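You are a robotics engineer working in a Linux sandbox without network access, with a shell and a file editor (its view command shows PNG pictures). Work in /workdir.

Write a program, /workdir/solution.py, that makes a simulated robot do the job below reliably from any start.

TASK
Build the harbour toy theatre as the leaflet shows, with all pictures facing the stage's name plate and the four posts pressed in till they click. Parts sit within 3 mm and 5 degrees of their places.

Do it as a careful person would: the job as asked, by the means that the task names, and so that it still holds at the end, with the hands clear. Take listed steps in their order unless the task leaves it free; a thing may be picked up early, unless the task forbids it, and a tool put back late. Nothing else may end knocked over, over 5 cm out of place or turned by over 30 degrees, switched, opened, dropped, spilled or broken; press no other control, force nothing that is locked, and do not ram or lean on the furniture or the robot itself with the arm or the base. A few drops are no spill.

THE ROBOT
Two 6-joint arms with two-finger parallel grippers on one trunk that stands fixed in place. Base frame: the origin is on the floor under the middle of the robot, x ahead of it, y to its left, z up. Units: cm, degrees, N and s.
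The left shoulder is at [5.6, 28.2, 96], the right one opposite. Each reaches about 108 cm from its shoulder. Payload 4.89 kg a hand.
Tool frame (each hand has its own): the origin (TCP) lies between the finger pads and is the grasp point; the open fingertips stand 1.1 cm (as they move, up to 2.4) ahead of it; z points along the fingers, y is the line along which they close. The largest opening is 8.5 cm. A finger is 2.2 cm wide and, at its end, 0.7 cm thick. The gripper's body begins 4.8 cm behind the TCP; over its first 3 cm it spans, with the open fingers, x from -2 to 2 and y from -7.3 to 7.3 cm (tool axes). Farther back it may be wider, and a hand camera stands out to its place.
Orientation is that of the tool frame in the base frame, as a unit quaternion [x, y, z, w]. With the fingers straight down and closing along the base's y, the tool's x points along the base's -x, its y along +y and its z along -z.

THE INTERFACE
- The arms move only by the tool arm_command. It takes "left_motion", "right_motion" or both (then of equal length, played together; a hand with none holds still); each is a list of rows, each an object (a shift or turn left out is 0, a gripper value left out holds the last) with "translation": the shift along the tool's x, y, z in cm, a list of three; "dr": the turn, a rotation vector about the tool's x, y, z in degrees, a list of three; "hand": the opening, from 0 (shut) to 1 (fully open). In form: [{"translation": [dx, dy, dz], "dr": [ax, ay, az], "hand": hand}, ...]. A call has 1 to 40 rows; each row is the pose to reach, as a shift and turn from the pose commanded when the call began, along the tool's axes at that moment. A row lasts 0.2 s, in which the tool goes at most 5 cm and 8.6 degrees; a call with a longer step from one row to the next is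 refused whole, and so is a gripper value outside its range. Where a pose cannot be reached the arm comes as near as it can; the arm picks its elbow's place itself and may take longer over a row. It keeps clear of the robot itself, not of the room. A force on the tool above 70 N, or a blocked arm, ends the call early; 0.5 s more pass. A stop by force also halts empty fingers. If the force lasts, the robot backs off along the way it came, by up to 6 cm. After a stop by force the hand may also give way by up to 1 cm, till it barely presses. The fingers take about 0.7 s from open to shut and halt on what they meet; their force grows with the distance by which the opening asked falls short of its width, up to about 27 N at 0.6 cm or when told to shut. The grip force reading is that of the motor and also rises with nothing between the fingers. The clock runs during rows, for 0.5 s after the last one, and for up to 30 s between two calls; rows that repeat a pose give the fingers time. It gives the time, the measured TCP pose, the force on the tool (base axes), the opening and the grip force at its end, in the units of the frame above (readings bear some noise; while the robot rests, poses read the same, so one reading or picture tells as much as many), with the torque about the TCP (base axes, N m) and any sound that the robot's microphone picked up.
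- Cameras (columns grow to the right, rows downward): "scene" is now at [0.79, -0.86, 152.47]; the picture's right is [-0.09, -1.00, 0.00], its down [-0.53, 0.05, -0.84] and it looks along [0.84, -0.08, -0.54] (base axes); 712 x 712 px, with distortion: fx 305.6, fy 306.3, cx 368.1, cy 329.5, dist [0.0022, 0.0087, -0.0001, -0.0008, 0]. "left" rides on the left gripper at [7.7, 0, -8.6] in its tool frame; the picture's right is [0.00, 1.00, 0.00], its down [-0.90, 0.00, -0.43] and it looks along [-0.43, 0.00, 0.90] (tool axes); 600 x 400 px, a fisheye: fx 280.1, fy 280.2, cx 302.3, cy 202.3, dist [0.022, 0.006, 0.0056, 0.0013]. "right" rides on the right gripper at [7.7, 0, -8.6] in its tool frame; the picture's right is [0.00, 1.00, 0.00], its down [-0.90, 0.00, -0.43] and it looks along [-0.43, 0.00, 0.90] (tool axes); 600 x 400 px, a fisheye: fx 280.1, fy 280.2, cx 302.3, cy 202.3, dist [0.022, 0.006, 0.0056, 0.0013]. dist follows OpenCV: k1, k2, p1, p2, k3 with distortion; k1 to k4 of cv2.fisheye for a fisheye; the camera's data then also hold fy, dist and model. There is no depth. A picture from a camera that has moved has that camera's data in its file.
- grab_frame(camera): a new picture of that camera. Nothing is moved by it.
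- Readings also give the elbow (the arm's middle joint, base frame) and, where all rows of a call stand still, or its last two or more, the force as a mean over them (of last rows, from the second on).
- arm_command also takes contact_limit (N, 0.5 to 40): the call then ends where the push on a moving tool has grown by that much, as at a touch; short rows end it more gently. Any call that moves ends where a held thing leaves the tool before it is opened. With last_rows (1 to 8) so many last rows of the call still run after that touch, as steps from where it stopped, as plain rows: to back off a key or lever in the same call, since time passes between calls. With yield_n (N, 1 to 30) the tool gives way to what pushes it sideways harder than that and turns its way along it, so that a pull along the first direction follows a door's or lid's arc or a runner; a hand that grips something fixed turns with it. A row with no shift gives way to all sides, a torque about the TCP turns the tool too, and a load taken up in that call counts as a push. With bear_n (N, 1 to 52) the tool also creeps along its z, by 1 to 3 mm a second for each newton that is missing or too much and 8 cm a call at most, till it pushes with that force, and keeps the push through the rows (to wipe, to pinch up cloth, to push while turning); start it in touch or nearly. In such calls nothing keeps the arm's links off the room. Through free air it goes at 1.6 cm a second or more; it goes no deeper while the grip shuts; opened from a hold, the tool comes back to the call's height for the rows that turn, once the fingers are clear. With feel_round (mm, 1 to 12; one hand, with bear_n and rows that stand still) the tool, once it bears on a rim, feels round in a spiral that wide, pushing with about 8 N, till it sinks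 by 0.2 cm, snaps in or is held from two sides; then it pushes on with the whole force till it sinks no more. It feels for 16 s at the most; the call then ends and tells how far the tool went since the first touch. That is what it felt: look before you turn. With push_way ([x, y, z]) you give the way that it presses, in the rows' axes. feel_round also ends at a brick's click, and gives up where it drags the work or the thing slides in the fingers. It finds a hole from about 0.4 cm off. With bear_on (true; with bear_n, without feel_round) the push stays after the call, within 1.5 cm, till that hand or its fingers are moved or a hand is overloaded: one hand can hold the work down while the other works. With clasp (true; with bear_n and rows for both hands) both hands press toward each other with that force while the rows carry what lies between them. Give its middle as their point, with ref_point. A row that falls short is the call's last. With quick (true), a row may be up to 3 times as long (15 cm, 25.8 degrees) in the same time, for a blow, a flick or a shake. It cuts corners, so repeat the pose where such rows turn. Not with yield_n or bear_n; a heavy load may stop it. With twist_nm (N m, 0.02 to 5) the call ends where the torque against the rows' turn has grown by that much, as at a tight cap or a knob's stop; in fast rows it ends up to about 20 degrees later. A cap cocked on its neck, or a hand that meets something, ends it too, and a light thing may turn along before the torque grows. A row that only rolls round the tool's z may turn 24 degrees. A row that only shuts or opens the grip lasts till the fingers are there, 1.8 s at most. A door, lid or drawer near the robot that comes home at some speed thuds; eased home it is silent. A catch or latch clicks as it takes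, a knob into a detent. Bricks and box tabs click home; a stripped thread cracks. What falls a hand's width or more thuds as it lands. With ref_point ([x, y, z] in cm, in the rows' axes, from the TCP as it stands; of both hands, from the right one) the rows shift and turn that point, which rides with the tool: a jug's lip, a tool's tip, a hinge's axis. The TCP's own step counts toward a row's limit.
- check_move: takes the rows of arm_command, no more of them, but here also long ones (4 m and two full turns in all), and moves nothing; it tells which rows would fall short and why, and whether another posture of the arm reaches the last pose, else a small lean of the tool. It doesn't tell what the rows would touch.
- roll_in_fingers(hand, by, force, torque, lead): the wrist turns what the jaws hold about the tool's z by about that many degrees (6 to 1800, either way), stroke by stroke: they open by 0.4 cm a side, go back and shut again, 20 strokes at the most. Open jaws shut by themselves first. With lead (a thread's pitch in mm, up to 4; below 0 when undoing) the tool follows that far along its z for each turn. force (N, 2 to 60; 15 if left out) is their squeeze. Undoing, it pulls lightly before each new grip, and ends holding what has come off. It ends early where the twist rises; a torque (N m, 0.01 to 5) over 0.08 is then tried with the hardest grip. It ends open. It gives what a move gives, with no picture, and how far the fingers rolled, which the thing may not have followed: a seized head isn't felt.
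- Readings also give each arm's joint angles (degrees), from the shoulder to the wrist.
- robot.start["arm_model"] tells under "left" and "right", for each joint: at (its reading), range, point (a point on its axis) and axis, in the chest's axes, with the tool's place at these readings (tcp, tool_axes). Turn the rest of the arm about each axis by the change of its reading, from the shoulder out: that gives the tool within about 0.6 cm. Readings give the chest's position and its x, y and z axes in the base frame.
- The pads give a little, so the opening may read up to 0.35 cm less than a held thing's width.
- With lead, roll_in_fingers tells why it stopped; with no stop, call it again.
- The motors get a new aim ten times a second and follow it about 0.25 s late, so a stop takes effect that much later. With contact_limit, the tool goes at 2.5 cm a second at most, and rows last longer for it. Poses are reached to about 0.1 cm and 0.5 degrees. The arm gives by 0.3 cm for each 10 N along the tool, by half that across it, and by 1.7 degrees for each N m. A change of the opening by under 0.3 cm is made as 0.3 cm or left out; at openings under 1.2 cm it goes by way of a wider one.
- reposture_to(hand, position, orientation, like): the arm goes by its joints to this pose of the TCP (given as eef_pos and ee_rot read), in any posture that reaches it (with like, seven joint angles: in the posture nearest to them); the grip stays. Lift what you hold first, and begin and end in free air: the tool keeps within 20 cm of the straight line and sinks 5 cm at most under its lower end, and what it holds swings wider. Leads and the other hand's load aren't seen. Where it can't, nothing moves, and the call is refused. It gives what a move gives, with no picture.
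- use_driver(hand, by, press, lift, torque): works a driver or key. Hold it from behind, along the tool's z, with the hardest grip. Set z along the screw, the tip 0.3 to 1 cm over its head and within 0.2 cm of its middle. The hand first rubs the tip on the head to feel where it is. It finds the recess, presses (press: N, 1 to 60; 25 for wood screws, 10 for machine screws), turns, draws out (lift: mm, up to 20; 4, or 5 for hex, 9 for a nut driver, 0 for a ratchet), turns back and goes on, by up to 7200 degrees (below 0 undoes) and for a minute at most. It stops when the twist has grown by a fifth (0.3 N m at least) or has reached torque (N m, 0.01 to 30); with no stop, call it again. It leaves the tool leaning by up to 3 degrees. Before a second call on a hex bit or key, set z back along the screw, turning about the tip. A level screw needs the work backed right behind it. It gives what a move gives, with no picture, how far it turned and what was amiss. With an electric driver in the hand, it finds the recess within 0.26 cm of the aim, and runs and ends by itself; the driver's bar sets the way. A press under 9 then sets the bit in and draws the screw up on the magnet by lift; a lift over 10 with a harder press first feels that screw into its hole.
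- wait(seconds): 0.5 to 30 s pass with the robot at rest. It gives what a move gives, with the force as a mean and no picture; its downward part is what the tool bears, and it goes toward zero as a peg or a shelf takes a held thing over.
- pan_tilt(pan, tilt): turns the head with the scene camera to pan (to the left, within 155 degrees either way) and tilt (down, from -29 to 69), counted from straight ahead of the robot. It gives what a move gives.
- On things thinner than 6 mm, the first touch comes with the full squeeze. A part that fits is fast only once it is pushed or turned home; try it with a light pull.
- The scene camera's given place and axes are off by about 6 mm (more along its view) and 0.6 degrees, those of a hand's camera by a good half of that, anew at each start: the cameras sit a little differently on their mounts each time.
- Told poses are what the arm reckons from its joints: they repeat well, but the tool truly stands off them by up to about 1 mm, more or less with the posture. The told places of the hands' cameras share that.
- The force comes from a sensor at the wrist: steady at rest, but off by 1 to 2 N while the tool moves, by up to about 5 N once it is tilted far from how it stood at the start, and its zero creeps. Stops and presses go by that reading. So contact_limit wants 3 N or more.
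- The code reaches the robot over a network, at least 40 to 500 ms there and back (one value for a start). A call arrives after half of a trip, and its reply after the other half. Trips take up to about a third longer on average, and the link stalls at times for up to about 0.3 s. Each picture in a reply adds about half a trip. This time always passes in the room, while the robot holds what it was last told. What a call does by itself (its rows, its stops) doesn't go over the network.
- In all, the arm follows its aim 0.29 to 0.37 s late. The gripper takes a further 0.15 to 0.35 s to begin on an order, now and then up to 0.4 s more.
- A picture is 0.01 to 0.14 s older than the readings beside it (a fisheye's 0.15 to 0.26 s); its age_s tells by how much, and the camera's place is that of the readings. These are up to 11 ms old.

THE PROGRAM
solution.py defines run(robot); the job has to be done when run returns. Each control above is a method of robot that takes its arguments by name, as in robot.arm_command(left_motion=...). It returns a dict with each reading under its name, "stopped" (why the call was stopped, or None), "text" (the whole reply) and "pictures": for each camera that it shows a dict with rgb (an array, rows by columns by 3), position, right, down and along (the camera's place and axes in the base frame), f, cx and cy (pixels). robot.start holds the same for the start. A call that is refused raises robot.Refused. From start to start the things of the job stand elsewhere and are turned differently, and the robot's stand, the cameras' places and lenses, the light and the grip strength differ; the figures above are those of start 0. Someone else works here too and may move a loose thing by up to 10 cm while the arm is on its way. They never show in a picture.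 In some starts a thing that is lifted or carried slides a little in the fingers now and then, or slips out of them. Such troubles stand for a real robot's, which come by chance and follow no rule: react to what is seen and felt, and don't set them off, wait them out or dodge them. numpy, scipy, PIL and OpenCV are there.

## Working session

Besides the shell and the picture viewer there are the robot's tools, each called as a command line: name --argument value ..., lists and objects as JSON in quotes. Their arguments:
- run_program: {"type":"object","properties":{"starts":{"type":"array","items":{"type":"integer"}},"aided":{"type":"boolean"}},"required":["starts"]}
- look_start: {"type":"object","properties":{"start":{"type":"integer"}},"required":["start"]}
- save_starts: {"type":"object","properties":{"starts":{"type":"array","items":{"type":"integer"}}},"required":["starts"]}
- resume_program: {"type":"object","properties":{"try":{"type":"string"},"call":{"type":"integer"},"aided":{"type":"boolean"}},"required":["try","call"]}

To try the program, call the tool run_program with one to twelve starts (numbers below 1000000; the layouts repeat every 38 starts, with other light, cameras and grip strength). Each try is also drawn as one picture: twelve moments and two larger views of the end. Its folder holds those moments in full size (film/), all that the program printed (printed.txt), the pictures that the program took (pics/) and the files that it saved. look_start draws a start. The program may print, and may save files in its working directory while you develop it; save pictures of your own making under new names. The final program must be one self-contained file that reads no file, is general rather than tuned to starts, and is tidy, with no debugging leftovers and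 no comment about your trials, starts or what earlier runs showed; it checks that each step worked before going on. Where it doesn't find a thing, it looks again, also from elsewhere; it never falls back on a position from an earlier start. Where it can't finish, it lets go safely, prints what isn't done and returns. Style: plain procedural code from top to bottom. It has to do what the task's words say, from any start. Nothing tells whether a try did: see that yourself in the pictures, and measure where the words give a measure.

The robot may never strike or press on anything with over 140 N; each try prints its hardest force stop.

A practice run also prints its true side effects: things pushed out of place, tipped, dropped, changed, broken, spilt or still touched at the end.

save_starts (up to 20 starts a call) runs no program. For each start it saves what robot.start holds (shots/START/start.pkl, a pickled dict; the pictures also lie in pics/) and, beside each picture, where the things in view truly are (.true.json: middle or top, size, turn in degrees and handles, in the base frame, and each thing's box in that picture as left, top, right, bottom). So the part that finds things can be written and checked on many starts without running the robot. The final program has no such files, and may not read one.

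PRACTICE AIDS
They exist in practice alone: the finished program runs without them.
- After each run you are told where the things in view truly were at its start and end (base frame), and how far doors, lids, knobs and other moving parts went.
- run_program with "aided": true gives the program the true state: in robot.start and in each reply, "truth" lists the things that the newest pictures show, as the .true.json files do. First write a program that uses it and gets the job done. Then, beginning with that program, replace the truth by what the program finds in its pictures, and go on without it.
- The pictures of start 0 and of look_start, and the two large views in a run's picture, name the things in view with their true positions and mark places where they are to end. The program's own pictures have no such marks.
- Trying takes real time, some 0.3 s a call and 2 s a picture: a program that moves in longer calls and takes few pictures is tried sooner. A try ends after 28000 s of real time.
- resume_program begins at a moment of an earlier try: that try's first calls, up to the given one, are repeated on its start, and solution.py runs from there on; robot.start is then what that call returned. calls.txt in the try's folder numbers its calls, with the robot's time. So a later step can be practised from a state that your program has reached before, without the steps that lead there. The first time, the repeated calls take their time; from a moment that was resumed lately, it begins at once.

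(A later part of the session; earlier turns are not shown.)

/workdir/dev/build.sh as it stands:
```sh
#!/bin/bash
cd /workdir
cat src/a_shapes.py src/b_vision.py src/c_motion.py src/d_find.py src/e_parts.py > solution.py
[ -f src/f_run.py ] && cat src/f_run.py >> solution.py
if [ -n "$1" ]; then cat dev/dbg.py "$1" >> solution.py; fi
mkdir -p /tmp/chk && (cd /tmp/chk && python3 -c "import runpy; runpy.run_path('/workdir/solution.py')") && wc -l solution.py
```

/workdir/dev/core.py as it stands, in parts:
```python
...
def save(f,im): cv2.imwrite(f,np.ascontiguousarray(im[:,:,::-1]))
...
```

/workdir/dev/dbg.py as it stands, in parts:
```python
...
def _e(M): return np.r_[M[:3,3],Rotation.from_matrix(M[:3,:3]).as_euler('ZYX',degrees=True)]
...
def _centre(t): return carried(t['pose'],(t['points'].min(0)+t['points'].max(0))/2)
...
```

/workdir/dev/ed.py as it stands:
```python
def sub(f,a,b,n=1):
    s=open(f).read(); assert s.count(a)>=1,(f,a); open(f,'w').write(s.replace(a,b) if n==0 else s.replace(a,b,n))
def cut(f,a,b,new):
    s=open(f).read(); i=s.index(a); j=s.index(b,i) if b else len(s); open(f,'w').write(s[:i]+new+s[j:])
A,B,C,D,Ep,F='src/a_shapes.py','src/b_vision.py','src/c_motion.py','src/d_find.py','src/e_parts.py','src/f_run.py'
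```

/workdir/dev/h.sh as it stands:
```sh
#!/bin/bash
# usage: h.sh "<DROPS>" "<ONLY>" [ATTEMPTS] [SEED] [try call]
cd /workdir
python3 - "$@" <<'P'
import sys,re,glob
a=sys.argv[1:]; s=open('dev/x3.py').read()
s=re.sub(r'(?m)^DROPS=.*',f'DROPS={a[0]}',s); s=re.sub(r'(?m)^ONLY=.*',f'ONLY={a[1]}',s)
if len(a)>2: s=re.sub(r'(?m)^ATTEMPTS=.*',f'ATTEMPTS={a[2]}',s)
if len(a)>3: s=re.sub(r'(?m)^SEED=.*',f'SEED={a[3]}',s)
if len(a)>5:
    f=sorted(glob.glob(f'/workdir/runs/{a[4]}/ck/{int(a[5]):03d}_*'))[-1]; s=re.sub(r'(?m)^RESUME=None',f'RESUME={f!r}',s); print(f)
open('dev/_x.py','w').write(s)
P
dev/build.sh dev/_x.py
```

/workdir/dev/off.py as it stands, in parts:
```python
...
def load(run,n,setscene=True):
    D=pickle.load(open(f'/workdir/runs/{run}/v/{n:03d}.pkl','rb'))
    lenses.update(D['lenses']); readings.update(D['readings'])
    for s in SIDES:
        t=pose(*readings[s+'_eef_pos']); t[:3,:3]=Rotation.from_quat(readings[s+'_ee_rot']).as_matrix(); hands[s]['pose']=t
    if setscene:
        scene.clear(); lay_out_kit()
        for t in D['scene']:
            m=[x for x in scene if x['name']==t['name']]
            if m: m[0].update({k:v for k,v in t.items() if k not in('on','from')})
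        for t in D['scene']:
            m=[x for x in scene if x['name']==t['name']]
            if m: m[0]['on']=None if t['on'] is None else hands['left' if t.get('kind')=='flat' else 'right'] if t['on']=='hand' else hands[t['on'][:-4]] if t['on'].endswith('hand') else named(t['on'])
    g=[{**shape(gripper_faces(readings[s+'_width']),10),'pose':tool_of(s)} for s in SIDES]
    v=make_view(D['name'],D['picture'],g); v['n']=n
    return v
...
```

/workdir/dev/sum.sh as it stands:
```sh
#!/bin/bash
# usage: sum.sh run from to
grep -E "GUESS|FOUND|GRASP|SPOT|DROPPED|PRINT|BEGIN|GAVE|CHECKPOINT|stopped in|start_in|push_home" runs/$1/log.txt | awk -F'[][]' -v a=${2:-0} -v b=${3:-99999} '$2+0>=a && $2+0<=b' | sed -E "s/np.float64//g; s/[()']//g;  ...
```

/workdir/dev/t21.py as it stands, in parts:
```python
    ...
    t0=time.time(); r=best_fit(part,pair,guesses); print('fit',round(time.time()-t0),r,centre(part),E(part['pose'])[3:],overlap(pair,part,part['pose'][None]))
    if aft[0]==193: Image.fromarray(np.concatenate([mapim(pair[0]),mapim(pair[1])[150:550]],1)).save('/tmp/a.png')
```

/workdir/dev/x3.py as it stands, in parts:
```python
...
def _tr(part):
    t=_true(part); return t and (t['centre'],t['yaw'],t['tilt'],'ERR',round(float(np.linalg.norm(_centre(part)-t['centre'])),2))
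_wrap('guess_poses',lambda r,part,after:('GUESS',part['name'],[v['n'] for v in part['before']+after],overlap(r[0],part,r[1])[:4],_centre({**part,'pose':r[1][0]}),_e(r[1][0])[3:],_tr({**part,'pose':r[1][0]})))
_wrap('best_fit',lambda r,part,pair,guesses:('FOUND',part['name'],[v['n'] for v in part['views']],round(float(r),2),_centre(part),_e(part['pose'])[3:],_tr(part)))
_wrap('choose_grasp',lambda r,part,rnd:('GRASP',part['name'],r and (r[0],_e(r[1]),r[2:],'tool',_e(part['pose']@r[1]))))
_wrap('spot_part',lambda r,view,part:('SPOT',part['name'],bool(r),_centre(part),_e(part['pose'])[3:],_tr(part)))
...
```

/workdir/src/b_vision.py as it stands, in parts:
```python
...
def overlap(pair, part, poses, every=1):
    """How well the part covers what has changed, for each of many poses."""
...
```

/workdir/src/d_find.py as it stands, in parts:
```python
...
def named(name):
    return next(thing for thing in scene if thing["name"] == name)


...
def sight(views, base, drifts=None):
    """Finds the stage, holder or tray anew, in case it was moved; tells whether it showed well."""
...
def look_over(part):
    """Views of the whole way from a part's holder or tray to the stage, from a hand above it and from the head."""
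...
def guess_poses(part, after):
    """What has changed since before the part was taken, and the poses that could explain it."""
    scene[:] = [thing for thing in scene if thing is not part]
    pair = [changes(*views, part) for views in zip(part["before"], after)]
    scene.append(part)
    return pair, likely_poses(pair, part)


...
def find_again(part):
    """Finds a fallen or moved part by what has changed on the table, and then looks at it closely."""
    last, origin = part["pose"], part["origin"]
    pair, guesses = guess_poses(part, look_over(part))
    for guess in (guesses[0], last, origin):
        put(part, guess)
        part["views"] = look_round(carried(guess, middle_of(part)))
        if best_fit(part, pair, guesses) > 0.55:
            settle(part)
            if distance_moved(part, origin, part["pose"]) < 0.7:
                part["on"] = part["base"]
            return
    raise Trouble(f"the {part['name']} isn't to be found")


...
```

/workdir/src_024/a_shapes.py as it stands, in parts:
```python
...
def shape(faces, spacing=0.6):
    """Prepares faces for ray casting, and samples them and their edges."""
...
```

```bash
cd /workdir && dev/sum.sh 026_start40 0 345 170 | grep -v -E "start_in|push_home|BEGIN let_go"
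```

```text
[ 10] SPOT,rail 1,True,[ 87.1 ,-40.18,74.91],[-88.99,0.17,-0.02],[87.0,-40.2,74.8],-89.0,0,ERR,0.15
[ 10] SPOT,rail 2,True,[ 92.18,-43.97,74.9 ],[-87.05,0.17,-0.01],[92.2,-44.0,74.8],-87.0,0,ERR,0.11
[ 10] SPOT,plain beam,True,[ 97.13,-41.82,74.91],[-88.07,0.18,0.01],[97.1,-41.8,74.8],-88.0,0,ERR,0.11
[ 10] SPOT,sunburst beam,True,[102.18,-41.68,76.72],[-88.03,0.19,0. ],[102.1,-41.7,76.6],-88.0,0,ERR,0.14
[ 19] arm_command l {contact_limit: 8} [86.87,-10.46,77.3] F [-1.0,-0.3,1.1] w 8.51 stopped in row 3 left hand: the force on the tool changed by as much as w t 58.4
[ 73] CHECKPOINT 0_install time 182.0 cpu 24
[ 76] SPOT,low wave,True,[85.3 ,15.46,76.96],[-87.02,-0.11,-0.16],[85.4,15.5,76.8],-87.0,0,ERR,0.19
[ 78] SPOT,low wave,True,[85.38,15.59,76.95],[-87.09,0.3 ,-0.16],[85.4,15.5,76.8],-87.0,0,ERR,0.18
[ 80] SPOT,low wave,True,[85.36,15.57,76.94],[-87.37,0.16,0. ],[85.4,15.5,76.8],-87.0,0,ERR,0.16
[ 88] DROPPED low wave [74.34 19.2 90.13]
[ 89] PRINT the left arm fell short of [73. 19. 90.]: the held thing left the tool; trying the low wave again
[ 96] GUESS,low wave,[75,76,95,96],[0.08,0.08,0.08,0.07],[89.89,14.58,77.21],[109.85,-14.02,55.43],[82.9,15.6,78.0],-87.0,25,ERR,7.11
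[102] FOUND,low wave,[98,100,102],0.5,[89.81,14.28,77.35],[107.9 ,-12.7 ,53.82],[82.9,15.6,78.0],-87.0,25,ERR,7.07
[108] FOUND,low wave,[104,106,108],0.6,[87.26,14.38,76.93],[ 83.26,-17.5 ,97.48],[82.9,15.6,78.0],-87.0,25,ERR,4.65
[108] GRASP,low wave,None
[108] BEGIN nudge
[117] GUESS,low wave,[75,76,116,117],[0.51,0.47,0.41,0.41],[77.85,16.25,75.21],[94.58,-0.5 ,53.44],[78.3,15.6,78.1],-86.0,3,ERR,3.0
[123] FOUND,low wave,[119,121,123],0.82,[78.07,16.69,75.68],[93.7 ,-0.01,47.44],[78.3,15.6,78.1],-86.0,3,ERR,2.66
[123] GRASP,low wave,None
[123] BEGIN nudge
[125] PRINT the left arm fell short of [78. 17. 81.]: None; trying the low wave again
[132] GUESS,low wave,[75,76,131,132],[0.53,0.49,0.48,0.4 ],[78.14,13.83,75.07],[95.07,-0.15,56.23],[78.5,15.6,78.1],-86.0,0,ERR,3.53
[138] FOUND,low wave,[134,136,138],0.82,[78.35,16.92,75.25],[93.67,0.4 ,64.62],[78.5,15.6,78.1],-86.0,0,ERR,3.15
[138] GRASP,low wave,None
[138] BEGIN nudge
[140] PRINT the left arm fell short of [78. 17. 80.]: None; trying the low wave again
[144] GAVE UP the low wave cant be set in its place
[144] CHECKPOINT 1_install time 386.0 cpu 73
[147] SPOT,sailing boat,True,[88.47,15.84,80.68],[-85.88,-0.1 ,-0.22],[88.6,15.9,80.5],-86.0,0,ERR,0.23
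[149] SPOT,sailing boat,True,[88.57,15.93,80.62],[-85.98,0.26,-0.15],[88.6,15.9,80.5],-86.0,0,ERR,0.13
[151] SPOT,sailing boat,True,[88.57,15.89,80.62],[-86.08,0.34,-0.04],[88.6,15.9,80.5],-86.0,0,ERR,0.13
[160] DROPPED sailing boat [ 76.43 17.73 103.5 ]
[161] PRINT the left arm fell short of [ 76. 18. 103.]: the held thing left the tool; trying the sailing boat again
[165] GUESS,sailing boat,[146,147,164,165],[0.66,0.5 ,0.47,0.45],[69.89,14.49,74.43],[-84.41,1.58,95.55],[69.9,14.7,74.2],-85.0,90,ERR,0.31
[171] FOUND,sailing boat,[167,169,171],1.25,[69.9 ,14.77,74.34],[-85.68,-0.51,89.44],[69.9,14.7,74.2],-85.0,90,ERR,0.15
[171] GRASP,sailing boat,None
[171] BEGIN nudge
[174] arm_command l {contact_limit: 5} [72.07,16.28,76.81] F [0.3,0.8,1.2] w 0.0 stopped in row 2 left hand: the force on the tool changed by as much as w t 466.2
[180] GUESS,sailing boat,[146,147,179,180],[0.56,0.34,0.34,0.32],[66.66,19.64,74.3 ],[-84.46,2.26,94.06],[66.8,19.8,74.2],-85.0,90,ERR,0.23
[186] FOUND,sailing boat,[182,184,186],1.16,[66.88,19.88,74.31],[-85.72,-0.45,89.54],[66.8,19.8,74.2],-85.0,90,ERR,0.16
[186] GRASP,sailing boat,None
[186] BEGIN nudge
[189] arm_command l {contact_limit: 5} [68.97,21.38,76.78] F [0.2,0.5,1.5] w 0.0 stopped in row 2 left hand: the force on the tool changed by as much as w t 508.6
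[195] GUESS,sailing boat,[146,147,194,195],[0.52,0.37,0.32,0.31],[60.57,20.76,74.44],[-121.19,4.65,96.4 ],[60.7,21.1,74.2],-122.0,90,ERR,0.44
[201] FOUND,sailing boat,[197,199,201],1.13,[60.8 ,21.14,74.33],[-122.4 ,-0.46,89.51],[60.7,21.1,74.2],-122.0,90,ERR,0.17
[201] GRASP,sailing boat,left,[ 3.7 ,2.06,1.6 ,0. ,0. ,90. ],3.2,4.6,tool,[ 62.45,15.72,76.26,-122.41,-0. ,180. ]
[203] SPOT,sailing boat,True,[60.79,21.15,74.2 ],[-122.43,-0. ,90. ],[60.7,21.1,74.2],-122.0,90,ERR,0.1
[205] SPOT,sailing boat,True,[60.79,21.13,74.2 ],[-122.43,-0. ,90. ],[60.7,21.1,74.2],-122.0,90,ERR,0.09
[207] arm_command l {contact_limit: 5} [62.47,15.63,76.17] F [0.3,0.2,1.6] w 4.65 stopped in row 3 left hand: the force on the tool changed by as much as w t 562.0
[209] BEGIN hand_over
[245] CHECKPOINT 2_install time 649.4 cpu 120
[250] SPOT,high wave,True,[78.04,15.11,78.19],[-85.89,-0.02,-0.2 ],[78.1,14.8,78.0],-86.0,0,ERR,0.38
[252] SPOT,high wave,True,[78.06,15.13,78.3 ],[-85.93,0.1 ,-0.29],[78.1,14.8,78.0],-86.0,0,ERR,0.45
[254] SPOT,high wave,True,[78.06,15.09,78.24],[-85.84,-0.2 ,-0.24],[78.1,14.8,78.0],-86.0,0,ERR,0.38
[259] PRINT the high wave isnt in the fingers; trying the high wave again
[265] SPOT,high wave,True,[77.9 ,15.11,78.14],[-85.98,0.11,-0.36],[77.9,14.8,78.0],-86.0,0,ERR,0.34
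[267] SPOT,high wave,True,[77.86,15.15,78.25],[-85.94,0.06,-0.24],[77.9,14.8,78.0],-86.0,0,ERR,0.43
[269] SPOT,high wave,True,[77.86,15.09,78.23],[-85.83,-0.2 ,-0.19],[77.9,14.8,78.0],-86.0,0,ERR,0.37
[274] PRINT the high wave isnt in the fingers; trying the high wave again
[280] SPOT,high wave,True,[77.76,15.12,78.16],[-85.96,0.15,-0.35],[77.7,14.8,78.0],-86.0,0,ERR,0.36
[282] SPOT,high wave,True,[77.72,15.11,78.25],[-85.87,0.11,-0.21],[77.7,14.8,78.0],-86.0,0,ERR,0.4
[284] SPOT,high wave,True,[77.72,15.08,78.22],[-85.89,-0.17,-0.2 ],[77.7,14.8,78.0],-86.0,0,ERR,0.36
[289] PRINT the high wave isnt in the fingers; trying the high wave again
[293] GAVE UP the high wave cant be set in its place
[293] CHECKPOINT 3_install time 797.9 cpu 130
[296] SPOT,harbour houses,True,[84.41,15.53,80.13],[-86.13,-0.08,-0.07],[84.5,15.6,79.9],-86.0,0,ERR,0.26
[298] SPOT,harbour houses,True,[84.49,15.59,80.07],[-86.23,0.18,-0.08],[84.5,15.6,79.9],-86.0,0,ERR,0.17
[300] SPOT,harbour houses,True,[84.52,15.55,80.08],[-86.21,0.19,-0.08],[84.5,15.6,79.9],-86.0,0,ERR,0.19
[309] DROPPED harbour houses [72.79 12.7 98.27]
[310] PRINT the left arm fell short of [73. 13. 98.]: the held thing left the tool; trying the harbour houses again
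[314] GUESS,harbour houses,[295,296,313,314],[0.6 ,0.57,0.57,0.55],[75.43,15.43,77.25],[-90.6 ,5.64,-61.48],[72.6,14.6,81.2],-86.0,11,ERR,4.93
[320] FOUND,harbour houses,[316,318,320],0.62,[75.29,15.05,77.78],[-87.9 ,9.05,-58.46],[72.6,14.6,81.2],-86.0,11,ERR,4.37
[320] GRASP,harbour houses,left,[ -7.65,-0.23,3.3 ,-45. ,-0. ,-90. ],6.6,8.0,tool,[ 73.15,22.67,78.12,-112.9 ,-28.94,-143.82]
[322] SPOT,harbour houses,False,[75.34,14.92,77.68],[-88.34,11.01,-59.39],[72.6,14.6,81.2],-86.0,11,ERR,4.47
[322] PRINT the harbour houses isnt where it was seen; trying the harbour houses again
[326] GUESS,harbour houses,[295,296,325,326],[0.61,0.57,0.57,0.56],[75.67,15.23,77.06],[-88.13,6.07,-62.95],[72.6,14.6,81.2],-86.0,11,ERR,5.19
[332] FOUND,harbour houses,[328,330,332],0.5,[78.45,14.63,78.06],[-109.73,13.82,-65.22],[72.6,14.6,81.2],-86.0,11,ERR,6.64
[338] FOUND,harbour houses,[334,336,338],0.64,[75.53,14.87,77.37],[-87.75,9.01,-63.76],[72.6,14.6,81.2],-86.0,11,ERR,4.83
[338] GRASP,harbour houses,left,[ -6.59,-0.11,3.3 ,-15. ,-0. ,-90. ],6.6,8.0,tool,[ 73.39,21.42,77.6 ,-94.34,-4.47,-154.03]
[340] SPOT,harbour houses,False,[75.13,14.56,77.26],[-85.4 ,3.65,-57.65],[72.6,14.6,81.2],-86.0,11,ERR,4.68
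[340] PRINT the harbour houses isnt where it was seen; trying the harbour houses again
[341] GAVE UP the harbour houses cant be set in its place
[341] CHECKPOINT 4_pull_holder time 944.1 cpu 169
```

```bash
cd /workdir && cat > dev/sheet.py <<'E'
import sys,pickle,numpy as np,cv2
from PIL import Image
run=sys.argv[1]; ns=[int(x) for x in sys.argv[2:]]; ims=[]
for n in ns:
    m=pickle.load(open(f'/workdir/runs/{run}/v/{n:03d}.pkl','rb'))['picture']['rgb']
    if m.shape[0]>400: m=cv2.resize(m[235:415,225:495],(600,400),interpolation=cv2.INTER_CUBIC)
    m=np.ascontiguousarray(m); cv2.putText(m,str(n),(4,18),0,.6,(255,255,0),2); ims.append(m)
c=3 if len(ims)>4 else 2
while len(ims)%c: ims.append(0*ims[0])
o=Image.fromarray(np.concatenate([np.concatenate(ims[i:i+c],1) for i in range(0,len(ims),c)]))
o.thumbnail((1560,1100)); o.save('/tmp/a.png')
E
python3 dev/sheet.py 026_start40 95 96 98 100 102 116
```

```text
(no output)
```

View /tmp/a.png

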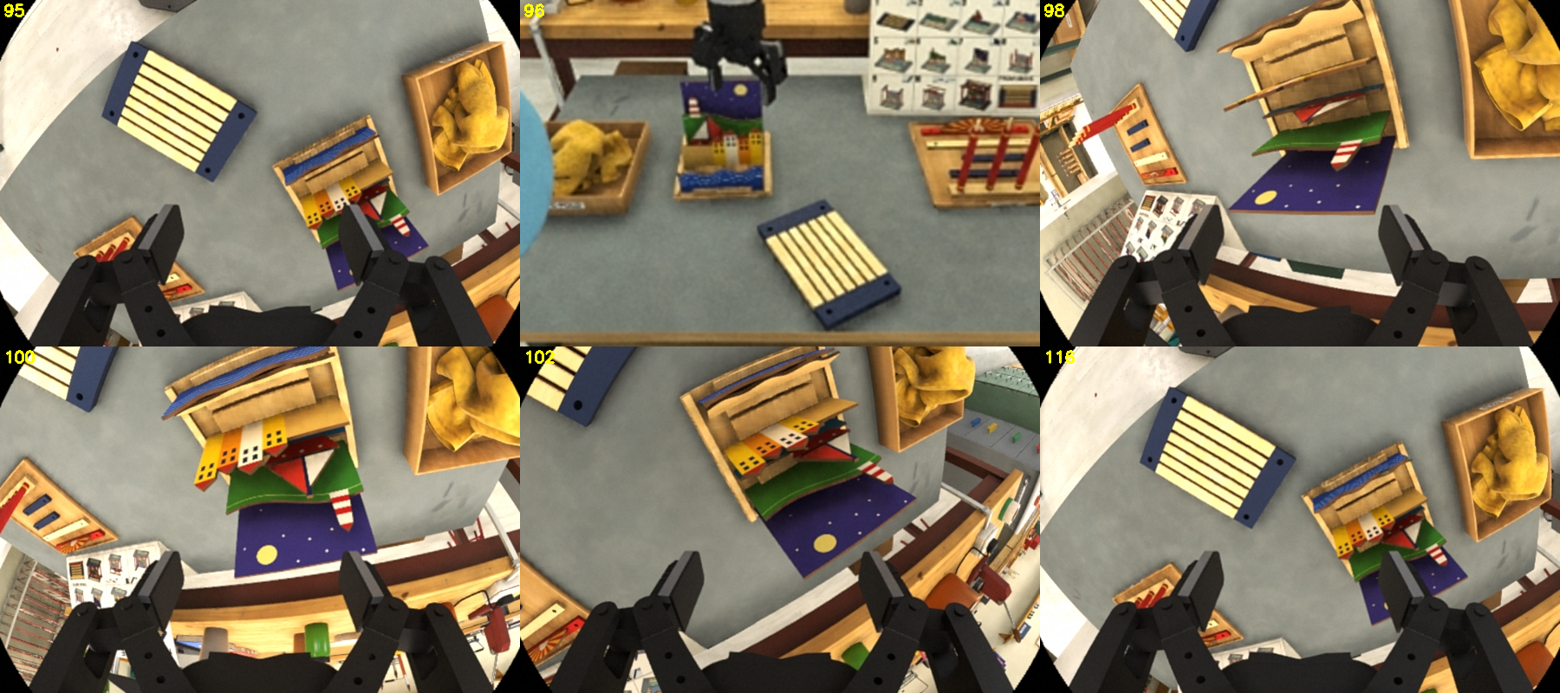

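```bash
cd /workdir && python3 dev/sheet.py 026_start40 295 313 314 316 318 320
```

```text
(no output)
```

View /tmp/a.png

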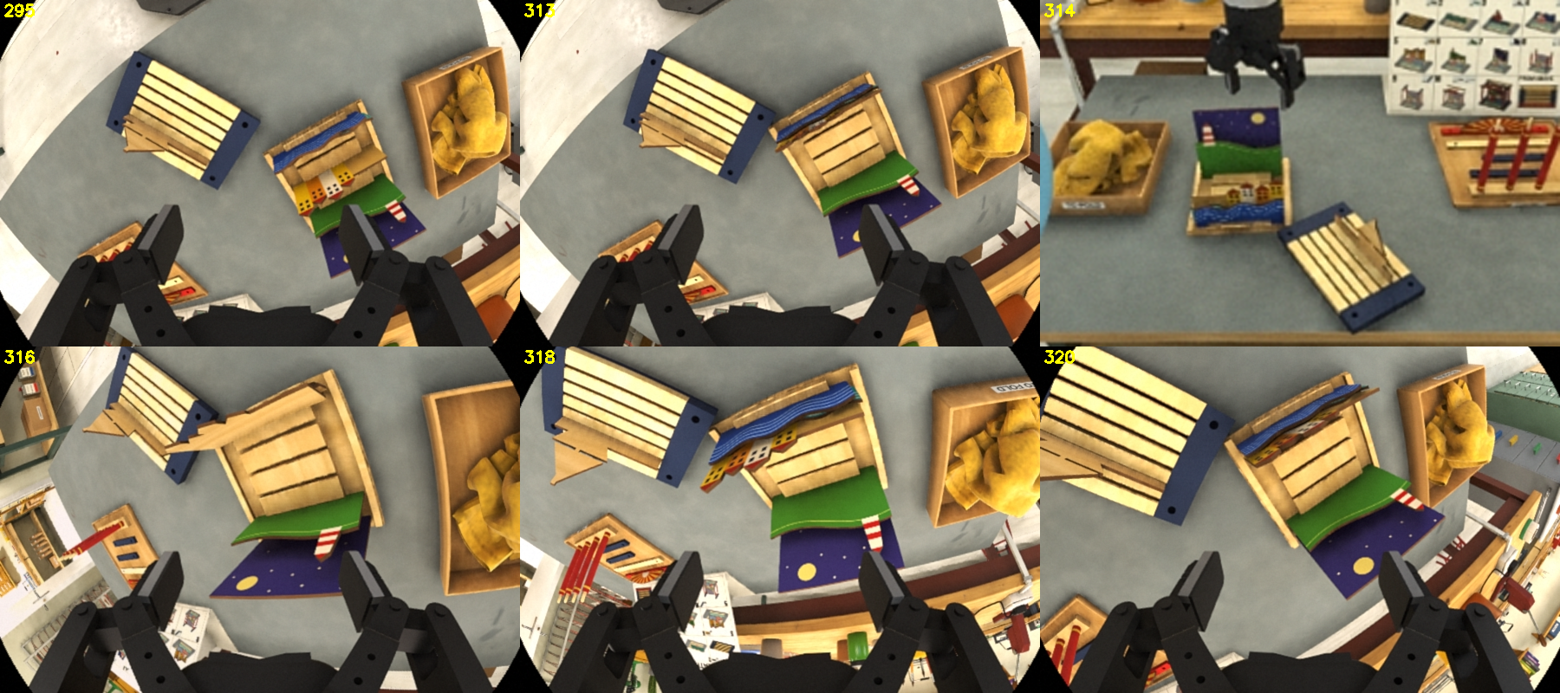

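```bash
cd /workdir && python3 - <<'E'
exec(open('/workdir/dev/ed.py').read())
sub(D,'''    pair, guesses = guess_poses(part, look_over(part))
''','''    after = look_over(part)
    for base in (named("stage"), part["base"]):
        sight(after[:1], base)
    pair, guesses = guess_poses(part, after)
''')
sub('dev/x3.py',"round(float(r),2),_centre(part),_e(part['pose'])[3:],_tr(part)))\n_wrap('choose","round(float(r),2),overlap(pair,part,part['pose'][None]),_centre(part),_e(part['pose'])[3:],_tr(part)))\n_wrap('choose")
E
cat > dev/s.sh <<'E'
#!/bin/bash
# short summary
cd /workdir; dev/sum.sh $1 ${2:-0} ${3:-99999} 400 | grep -v -E "start_in True|push_home True|BEGIN let_go|SPOT.*True.*ERR,0\.[0-2]|GUESS.*ERR,0\.|CHECKPOINT.*(park|straighten|holder)" | sed -E 's/stopped in row [0-9]+ [a-z]+ hand: the force on the tool changed by as much as w/TOUCH/; s/arm_command //; s/time.*cpu.*//; s/,\[[0-9]+,[0-9]+,[0-9]+(,[0-9]+)?\]//; s/ ,/,/g; s/\[ /[/g; s/; trying the.*//' | cut -c1-${4:-175}
E
chmod +x dev/s.sh; dev/h.sh "{'*':1}" "[9,10,11,12,18,19,20,21]" 3
```

```text
1787 solution.py
```

run_program --starts '[7,26]' --aided true

```text
start 7: the program ran to its end; ended at 460 s after 183 calls; force stops 0; side effects: theatre post1 on the floor; picture: runs/027_start7/film.png
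truly, at the start (base frame, cm): toy theatre stage middle [82.6, -5.9, 75.0], turned 15.0 degrees; low wave flat middle [84.8, 19.8, 76.8], turned -81.0 degrees; sailing boat flat middle [91.8, 20.9, 80.5], turned -81.0 degrees; high wave flat middle [81.4, 19.3, 78.0], turned -81.0 degrees; harbour houses flat middle [88.3, 20.3, 79.9], turned -81.0 degrees; lighthouse hill flat middle [95.2, 21.4, 81.7], turned -81.0 degrees; night sky flat middle [98.7, 22.0, 82.4], turned -81.0 degrees; blue side rail middle [86.9, -36.5, 74.8], turned -91.0 degrees; blue side rail middle [91.9, -40.5, 74.8], turned -89.0 degrees; plain back beam middle [96.9, -38.5, 74.8], turned -90.0 degrees; sunburst front beam middle [101.9, -38.5, 76.6], turned -90.0 degrees; red theatre post middle [81.5, -29.5, 83.7], turned -90.0 degrees; red theatre post middle [81.5, -35.5, 83.7], turned -90.0 degrees; red theatre post middle [81.5, -41.5, 83.7], turned -90.0 degrees; red theatre post middle [81.5, -47.5, 83.7], turned -90.0 degrees; scenery holder middle [90.0, 20.6, 74.9], turned -81.0 degrees
truly, at the end (base frame, cm): toy theatre stage middle [64.9, -3.2, 75.0], turned 15.0 degrees; low wave flat middle [84.8, 19.8, 76.8], turned -81.0 degrees; sailing boat flat middle [91.8, 20.9, 80.5], turned -81.0 degrees; high wave flat middle [81.4, 19.3, 78.0], turned -81.0 degrees; harbour houses flat middle [88.3, 20.3, 79.9], turned -81.0 degrees; lighthouse hill flat middle [95.2, 21.4, 81.7], turned -81.0 degrees; night sky flat middle [98.7, 22.0, 82.4], turned -81.0 degrees; blue side rail middle [86.9, -36.5, 74.8], turned -91.0 degrees; blue side rail middle [91.9, -40.5, 74.8], turned -89.0 degrees; plain back beam middle [96.9, -38.5, 74.8], turned -90.0 degrees; sunburst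 front beam middle [101.9, -38.5, 76.6], turned -90.0 degrees; red theatre post middle [53.3, -0.3, 84.1], turned -15.0 degrees; red theatre post middle [2.1, -36.6, 0.8], turned 115.0 degrees; red theatre post middle [81.5, -41.5, 83.7], turned -90.0 degrees; red theatre post middle [81.5, -47.5, 83.7], turned -90.0 degrees
the right arm fell short of [ 82. -29. 1..l; trying the post 1 again
the right arm fell short of [ 74.   5. 1..l; trying the post 2 again
the post 2 isn't to be found; trying the..d; trying the post 2 again
the post 2 isn't to be found; trying the..d; trying the post 2 again
[183] GAVE UP the post 2 can't be set in its place
[183] DONE

start 26: the program ran to its end; ended at 1406 s after 538 calls; force stops 0; side effects: none; picture: runs/027_start26/film.png
truly, at the start (base frame, cm): toy theatre stage middle [88.8, -1.7, 75.0], turned 2.0 degrees; low wave flat middle [79.9, 24.5, 76.8], turned -75.0 degrees; sailing boat flat middle [86.7, 26.3, 80.5], turned -75.0 degrees; high wave flat middle [76.5, 23.6, 78.0], turned -75.0 degrees; harbour houses flat middle [83.3, 25.4, 79.9], turned -75.0 degrees; lighthouse hill flat middle [90.1, 27.2, 81.7], turned -75.0 degrees; night sky flat middle [93.4, 28.2, 82.4], turned -75.0 degrees; blue side rail middle [81.5, -29.7, 74.8], turned -83.0 degrees; blue side rail middle [87.0, -32.9, 74.8], turned -81.0 degrees; plain back beam middle [91.6, -30.3, 74.8], turned -82.0 degrees; sunburst front beam middle [96.6, -29.6, 76.6], turned -82.0 degrees; red theatre post middle [75.2, -23.5, 83.7], turned -82.0 degrees; red theatre post middle [76.0, -29.4, 83.7], turned -82.0 degrees; red theatre post middle [76.8, -35.4, 83.7], turned -82.0 degrees; red theatre post middle [77.6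, -41.3, 83.7], turned -82.0 degrees; scenery holder middle [85.0, 25.9, 74.9], turned -75.0 degrees
truly, at the end (base frame, cm): toy theatre stage middle [64.4, -3.0, 75.0], turned 2.0 degrees; low wave flat middle [79.9, 24.5, 76.8], turned -75.0 degrees; sailing boat flat middle [86.7, 26.3, 80.5], turned -75.0 degrees; high wave flat middle [76.5, 23.6, 78.0], turned -75.0 degrees; harbour houses flat middle [83.3, 25.4, 79.9], turned -75.0 degrees; lighthouse hill flat middle [90.1, 27.2, 81.7], turned -75.0 degrees; night sky flat middle [93.4, 28.2, 82.4], turned -75.0 degrees; blue side rail middle [54.0, -3.4, 91.5], turned -88.0 degrees; blue side rail middle [74.9, -2.7, 91.5], turned 92.0 degrees; plain back beam middle [64.2, 2.8, 92.4], turned 2.0 degrees; sunburst front beam middle [64.6, -8.9, 94.2], turned 2.0 degrees; red theatre post middle [53.7, 2.4, 84.1], turned 2.0 degrees; red theatre post middle [54.1, -9.2, 84.1], turned -90.0 degrees; red theatre post middle [74.7, 3.1, 84.1], turned -31.0 degrees; red theatre post middle [75.1, -8.5, 84.1], turned 170.0 degrees; scenery holder middle [85.0, 25.9, 74.9], turned -75.0 degrees
the right arm fell short of [ 75. -23. 1..l; trying the post 1 again
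the right arm fell short of [ 54.  -9. 1..l; trying the post 2 again
the right arm fell short of [ 77. -35. 1..l; trying the post 3 again
the right arm fell short of [ 75.  -9. 1..l; trying the post 4 again
the right arm fell short of [ 81. -30.  ..l; trying the rail 1 again
the right arm fell short of [ 83. -33.  ..l; trying the rail 2 again
the right arm fell short of [ 65.  -9. 1..ng the sunburst beam again
the right arm fell short of [ 87. -30. 1..rying the plain beam again
[538] DONE
```

```bash
cd /workdir && dev/s.sh 027_start26 70; echo; dev/s.sh 027_start7 70 150
```

```text
[74] CHECKPOINT 9_install 
[86] DROPPED post 1 [75.02 -23.42 110.69]
[87] PRINT the right arm fell short of [75. -23. 111.]: the held thing left the tool
[97] FOUND,post 1,0.95,[0.05],[75.13,-23.45,83.6 ],[177.17,-0.09,-0.1 ],[75.1,-23.5,83.7],-89.0,0,ERR,0.12
[121] CHECKPOINT 10_install 
[135] DROPPED post 2 [68.8 -22.7 110.74]
[136] PRINT the right arm fell short of [54. -9. 111.]: the held thing left the tool
[146] FOUND,post 2,1.25,[0.33],[61.54,-31.42,74.77],[-74.4,57.92,89.62],[61.5,-31.5,74.8],-74.0,90,ERR,0.1
[146] GRASP,post 2,right,[1.6,0.,9.1,0.,-90.,0. ],1.5647998385882909,2.9647998385882905,tool,[61.68,-31.37,76.4,-164.08,-0.,-180. ]
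[154] BEGIN hand_over
[187] CHECKPOINT 11_install 
[200] DROPPED post 3 [76.72 -35.22 110.68]
[201] PRINT the right arm fell short of [77. -35. 111.]: the held thing left the tool
[211] FOUND,post 3,0.92,[0.04],[76.82,-35.37,83.58],[-43.29,0.12,-0.02],[76.8,-35.4,83.7],-123.0,0,ERR,0.12
[236] CHECKPOINT 12_install 
[240] SPOT,post 4,True,[77.5,-41.06,83.8 ],[-81.98,-0.,-0.28],[77.7,-41.3,83.7],-82.0,0,ERR,0.33
[250] DROPPED post 4 [75.76 -16.76 110.91]
[251] PRINT the right arm fell short of [75. -9. 111.]: the held thing left the tool
[261] FOUND,post 4,1.23,[0.34],[74.1,-15.42,76.56],[10.5,29.09,-87.64],[74.1,-15.5,76.6],-162.0,88,ERR,0.09
[261] GRASP,post 4,right,[-0.14,0.,9.1,-180.,90.,0. ],1.5647998385882909,2.9647998385882905,tool,[74.13,-15.56,76.4,-80.65,0.,180. ]
[269] BEGIN hand_over
[302] CHECKPOINT 18_install 
[307] GRASP,rail 1,right,[-0.,0.,2.39,180.,0.,180. ],2.0,3.4,tool,[81.31,-29.59,76.88,96.99,-0.02,-179.91]
[313] r {contact_limit: 5} [81.37,-29.64,76.7] F [0.5,0.3,1.4] w 3.44 stopped in row 3 right hand: the force on the tool changed by as much as t 808.0
[316] DROPPED rail 1 [81.33 -29.63 96.25]
[317] PRINT the right arm fell short of [81. -30. 99.]: the held thing left the tool
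[323] GUESS,rail 1,[0.11,0.11,0.11,0.11],[73.79,-59.36,93.46],[156.98,33.62,-55.91],[87.0,-32.9,74.8],-81.0,0,ERR,34.97
[329] FOUND,rail 1,0.81,[-0.07],[80.77,-29.66,74.69],[-82.5,-0.09,-0.88],[80.9,-29.8,74.8],-83.0,0,ERR,0.22
[329] GRASP,rail 1,None
[329] BEGIN nudge
[332] r {contact_limit: 5} [80.1,-30.34,77.67] F [0.2,0.6,2.0] w 0.0 stopped in row 3 right hand: the force on the tool changed by as much as t 861.6
[344] FOUND,rail 1,1.35,[0.44],[76.01,-29.74,74.74],[97.75,-0.02,177.27],[76.0,-29.8,74.8],-82.0,0,ERR,0.09
[344] GRASP,rail 1,right,[-0.,0.,2.69,180.,0.,180. ],2.0,3.4,tool,[76.01,-29.74,76.98,-82.25,0.,-180. ]
[350] r {contact_limit: 5} [76.01,-29.69,77.34] F [0.1,0.9,1.6] w 3.4 stopped in row 2 right hand: the force on the tool changed by as much as t 912.9
[368] CHECKPOINT 19_install 
[373] SPOT,rail 2,True,[82.53,-32.79,75. ],[-80.86,0.04,-0.05],[82.8,-32.9,74.8],-81.0,0,ERR,0.35
[373] GRASP,rail 2,right,[-0.,0.,2.39,180.,0.,180. ],2.0,3.4,tool,[82.53,-32.79,76.94,99.14,-0.04,-179.95]
[379] r {contact_limit: 5} [82.75,-32.88,76.72] F [-0.1,0.2,1.5] w 3.44 stopped in row 3 right hand: the force on the tool changed by as much as t 982.3
[382] DROPPED rail 2 [82.73 -32.85 96.06]
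[383] PRINT the right arm fell short of [83. -33. 99.]: the held thing left the tool
[395] FOUND,rail 2,1.07,[0.15],[82.61,-32.91,74.8 ],[-82.34,0.14,175.63],[82.6,-32.9,74.8],-83.0,0,ERR,0.01
[395] GRASP,rail 2,right,[-0.,0.,2.6,180.,0.,180. ],2.0,3.4,tool,[82.61,-32.91,76.94,97.67,-0.,-180. ]
[401] r {contact_limit: 5} [82.54,-32.99,76.72] F [0.2,0.6,1.5] w 3.36 stopped in row 3 right hand: the force on the tool changed by as much as t 1044.0
[420] CHECKPOINT 20_install 
[425] SPOT,sunburst beam,True,[92.21,-29.33,76.79],[-81.7,0.03,-0.07],[92.4,-29.5,76.6],-82.0,0,ERR,0.32
[425] GRASP,sunburst beam,right,[0.,-0.65,3.75,180.,0.,180. ],0.4,1.7999999999999998,tool,[91.57,-29.43,78.29,98.3,-0.03,-179.93]
[435] DROPPED sunburst beam [75.72 -17.79 100.28]
[436] PRINT the right arm fell short of [65. -9. 100.]: the held thing left the tool
[446] FOUND,sunburst beam,1.19,[0.38],[69.35,-37.08,76.28],[16.26,-6.46,90.91],[69.4,-37.1,76.3],16.0,92,ERR,0.06
[446] GRASP,sunburst beam,right,[10.59,0.59,0.45,150.,0.,-90. ],0.9020000000000002,2.302,tool,[78.88,-32.44,78.09,-163.25,-23.54,179.01]
[454] BEGIN hand_over
[490] CHECKPOINT 21_install 
[494] GRASP,plain beam,right,[-0.,0.,2.39,180.,0.,180. ],2.0,3.4,tool,[87.2,-30.12,76.93,98.18,-0.03,-179.94]
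[500] r {contact_limit: 5} [87.39,-30.27,76.68] F [0.5,1.1,2.1] w 3.44 stopped in row 3 right hand: the force on the tool changed by as much as t 1308.0
[503] DROPPED plain beam [87.37 -30.24 102.3 ]
[504] PRINT the right arm fell short of [87. -30. 102.]: the held thing left the tool
[514] FOUND,plain beam,1.36,[0.49],[83.57,-30.66,74.77],[-81.97,-0.15,-176.1 ],[83.5,-30.7,74.8],-82.0,180,ERR,0.08
[514] GRASP,plain beam,right,[-0.,0.,2.61,180.,0.,180. ],2.0,3.4,tool,[83.57,-30.66,76.93,98.04,0.,180. ]
[520] r {contact_limit: 5} [83.53,-30.61,76.71] F [-0.1,0.6,1.9] w 3.36 stopped in row 3 right hand: the force on the tool changed by as much as t 1367.3

[73] CHECKPOINT 9_install 
[85] DROPPED post 1 [81.58 -29.44 109.95]
[86] PRINT the right arm fell short of [82. -29. 111.]: the held thing left the tool
[90] GUESS,post 1,[0.08,0.08,0.08,0.08],[89.54,-32.1,78.23],[-111.15,-69.31,-87.02],[81.5,-29.5,83.7],-119.0,0,ERR,10.07
[96] FOUND,post 1,0.91,[0.07],[81.66,-29.5,83.63],[-90.89,0.06,0.11],[81.5,-29.5,83.7],-119.0,0,ERR,0.17
[121] CHECKPOINT 10_install 
[125] SPOT,post 2,True,[81.37,-35.35,83.94],[-89.91,-0.07,-0.06],[81.5,-35.5,83.7],-90.0,0,ERR,0.31
[135] DROPPED post 2 [80.74 -30.45 110.77]
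[136] PRINT the right arm fell short of [74. 5. 111.]: the held thing left the tool
[140] GUESS,post 2,[0.,0.,0.,0.],[99.19,-27.34,93.08],[56.79,-9.92,104.72],[81.5,-41.5,83.7],-90.0,0,ERR,24.53
[146] FOUND,post 2,0.46,[-0.01],[102.27,-37.35,74.92],[146.65,86.8,55.48],[81.5,-41.5,83.7],-90.0,0,ERR,22.93
```

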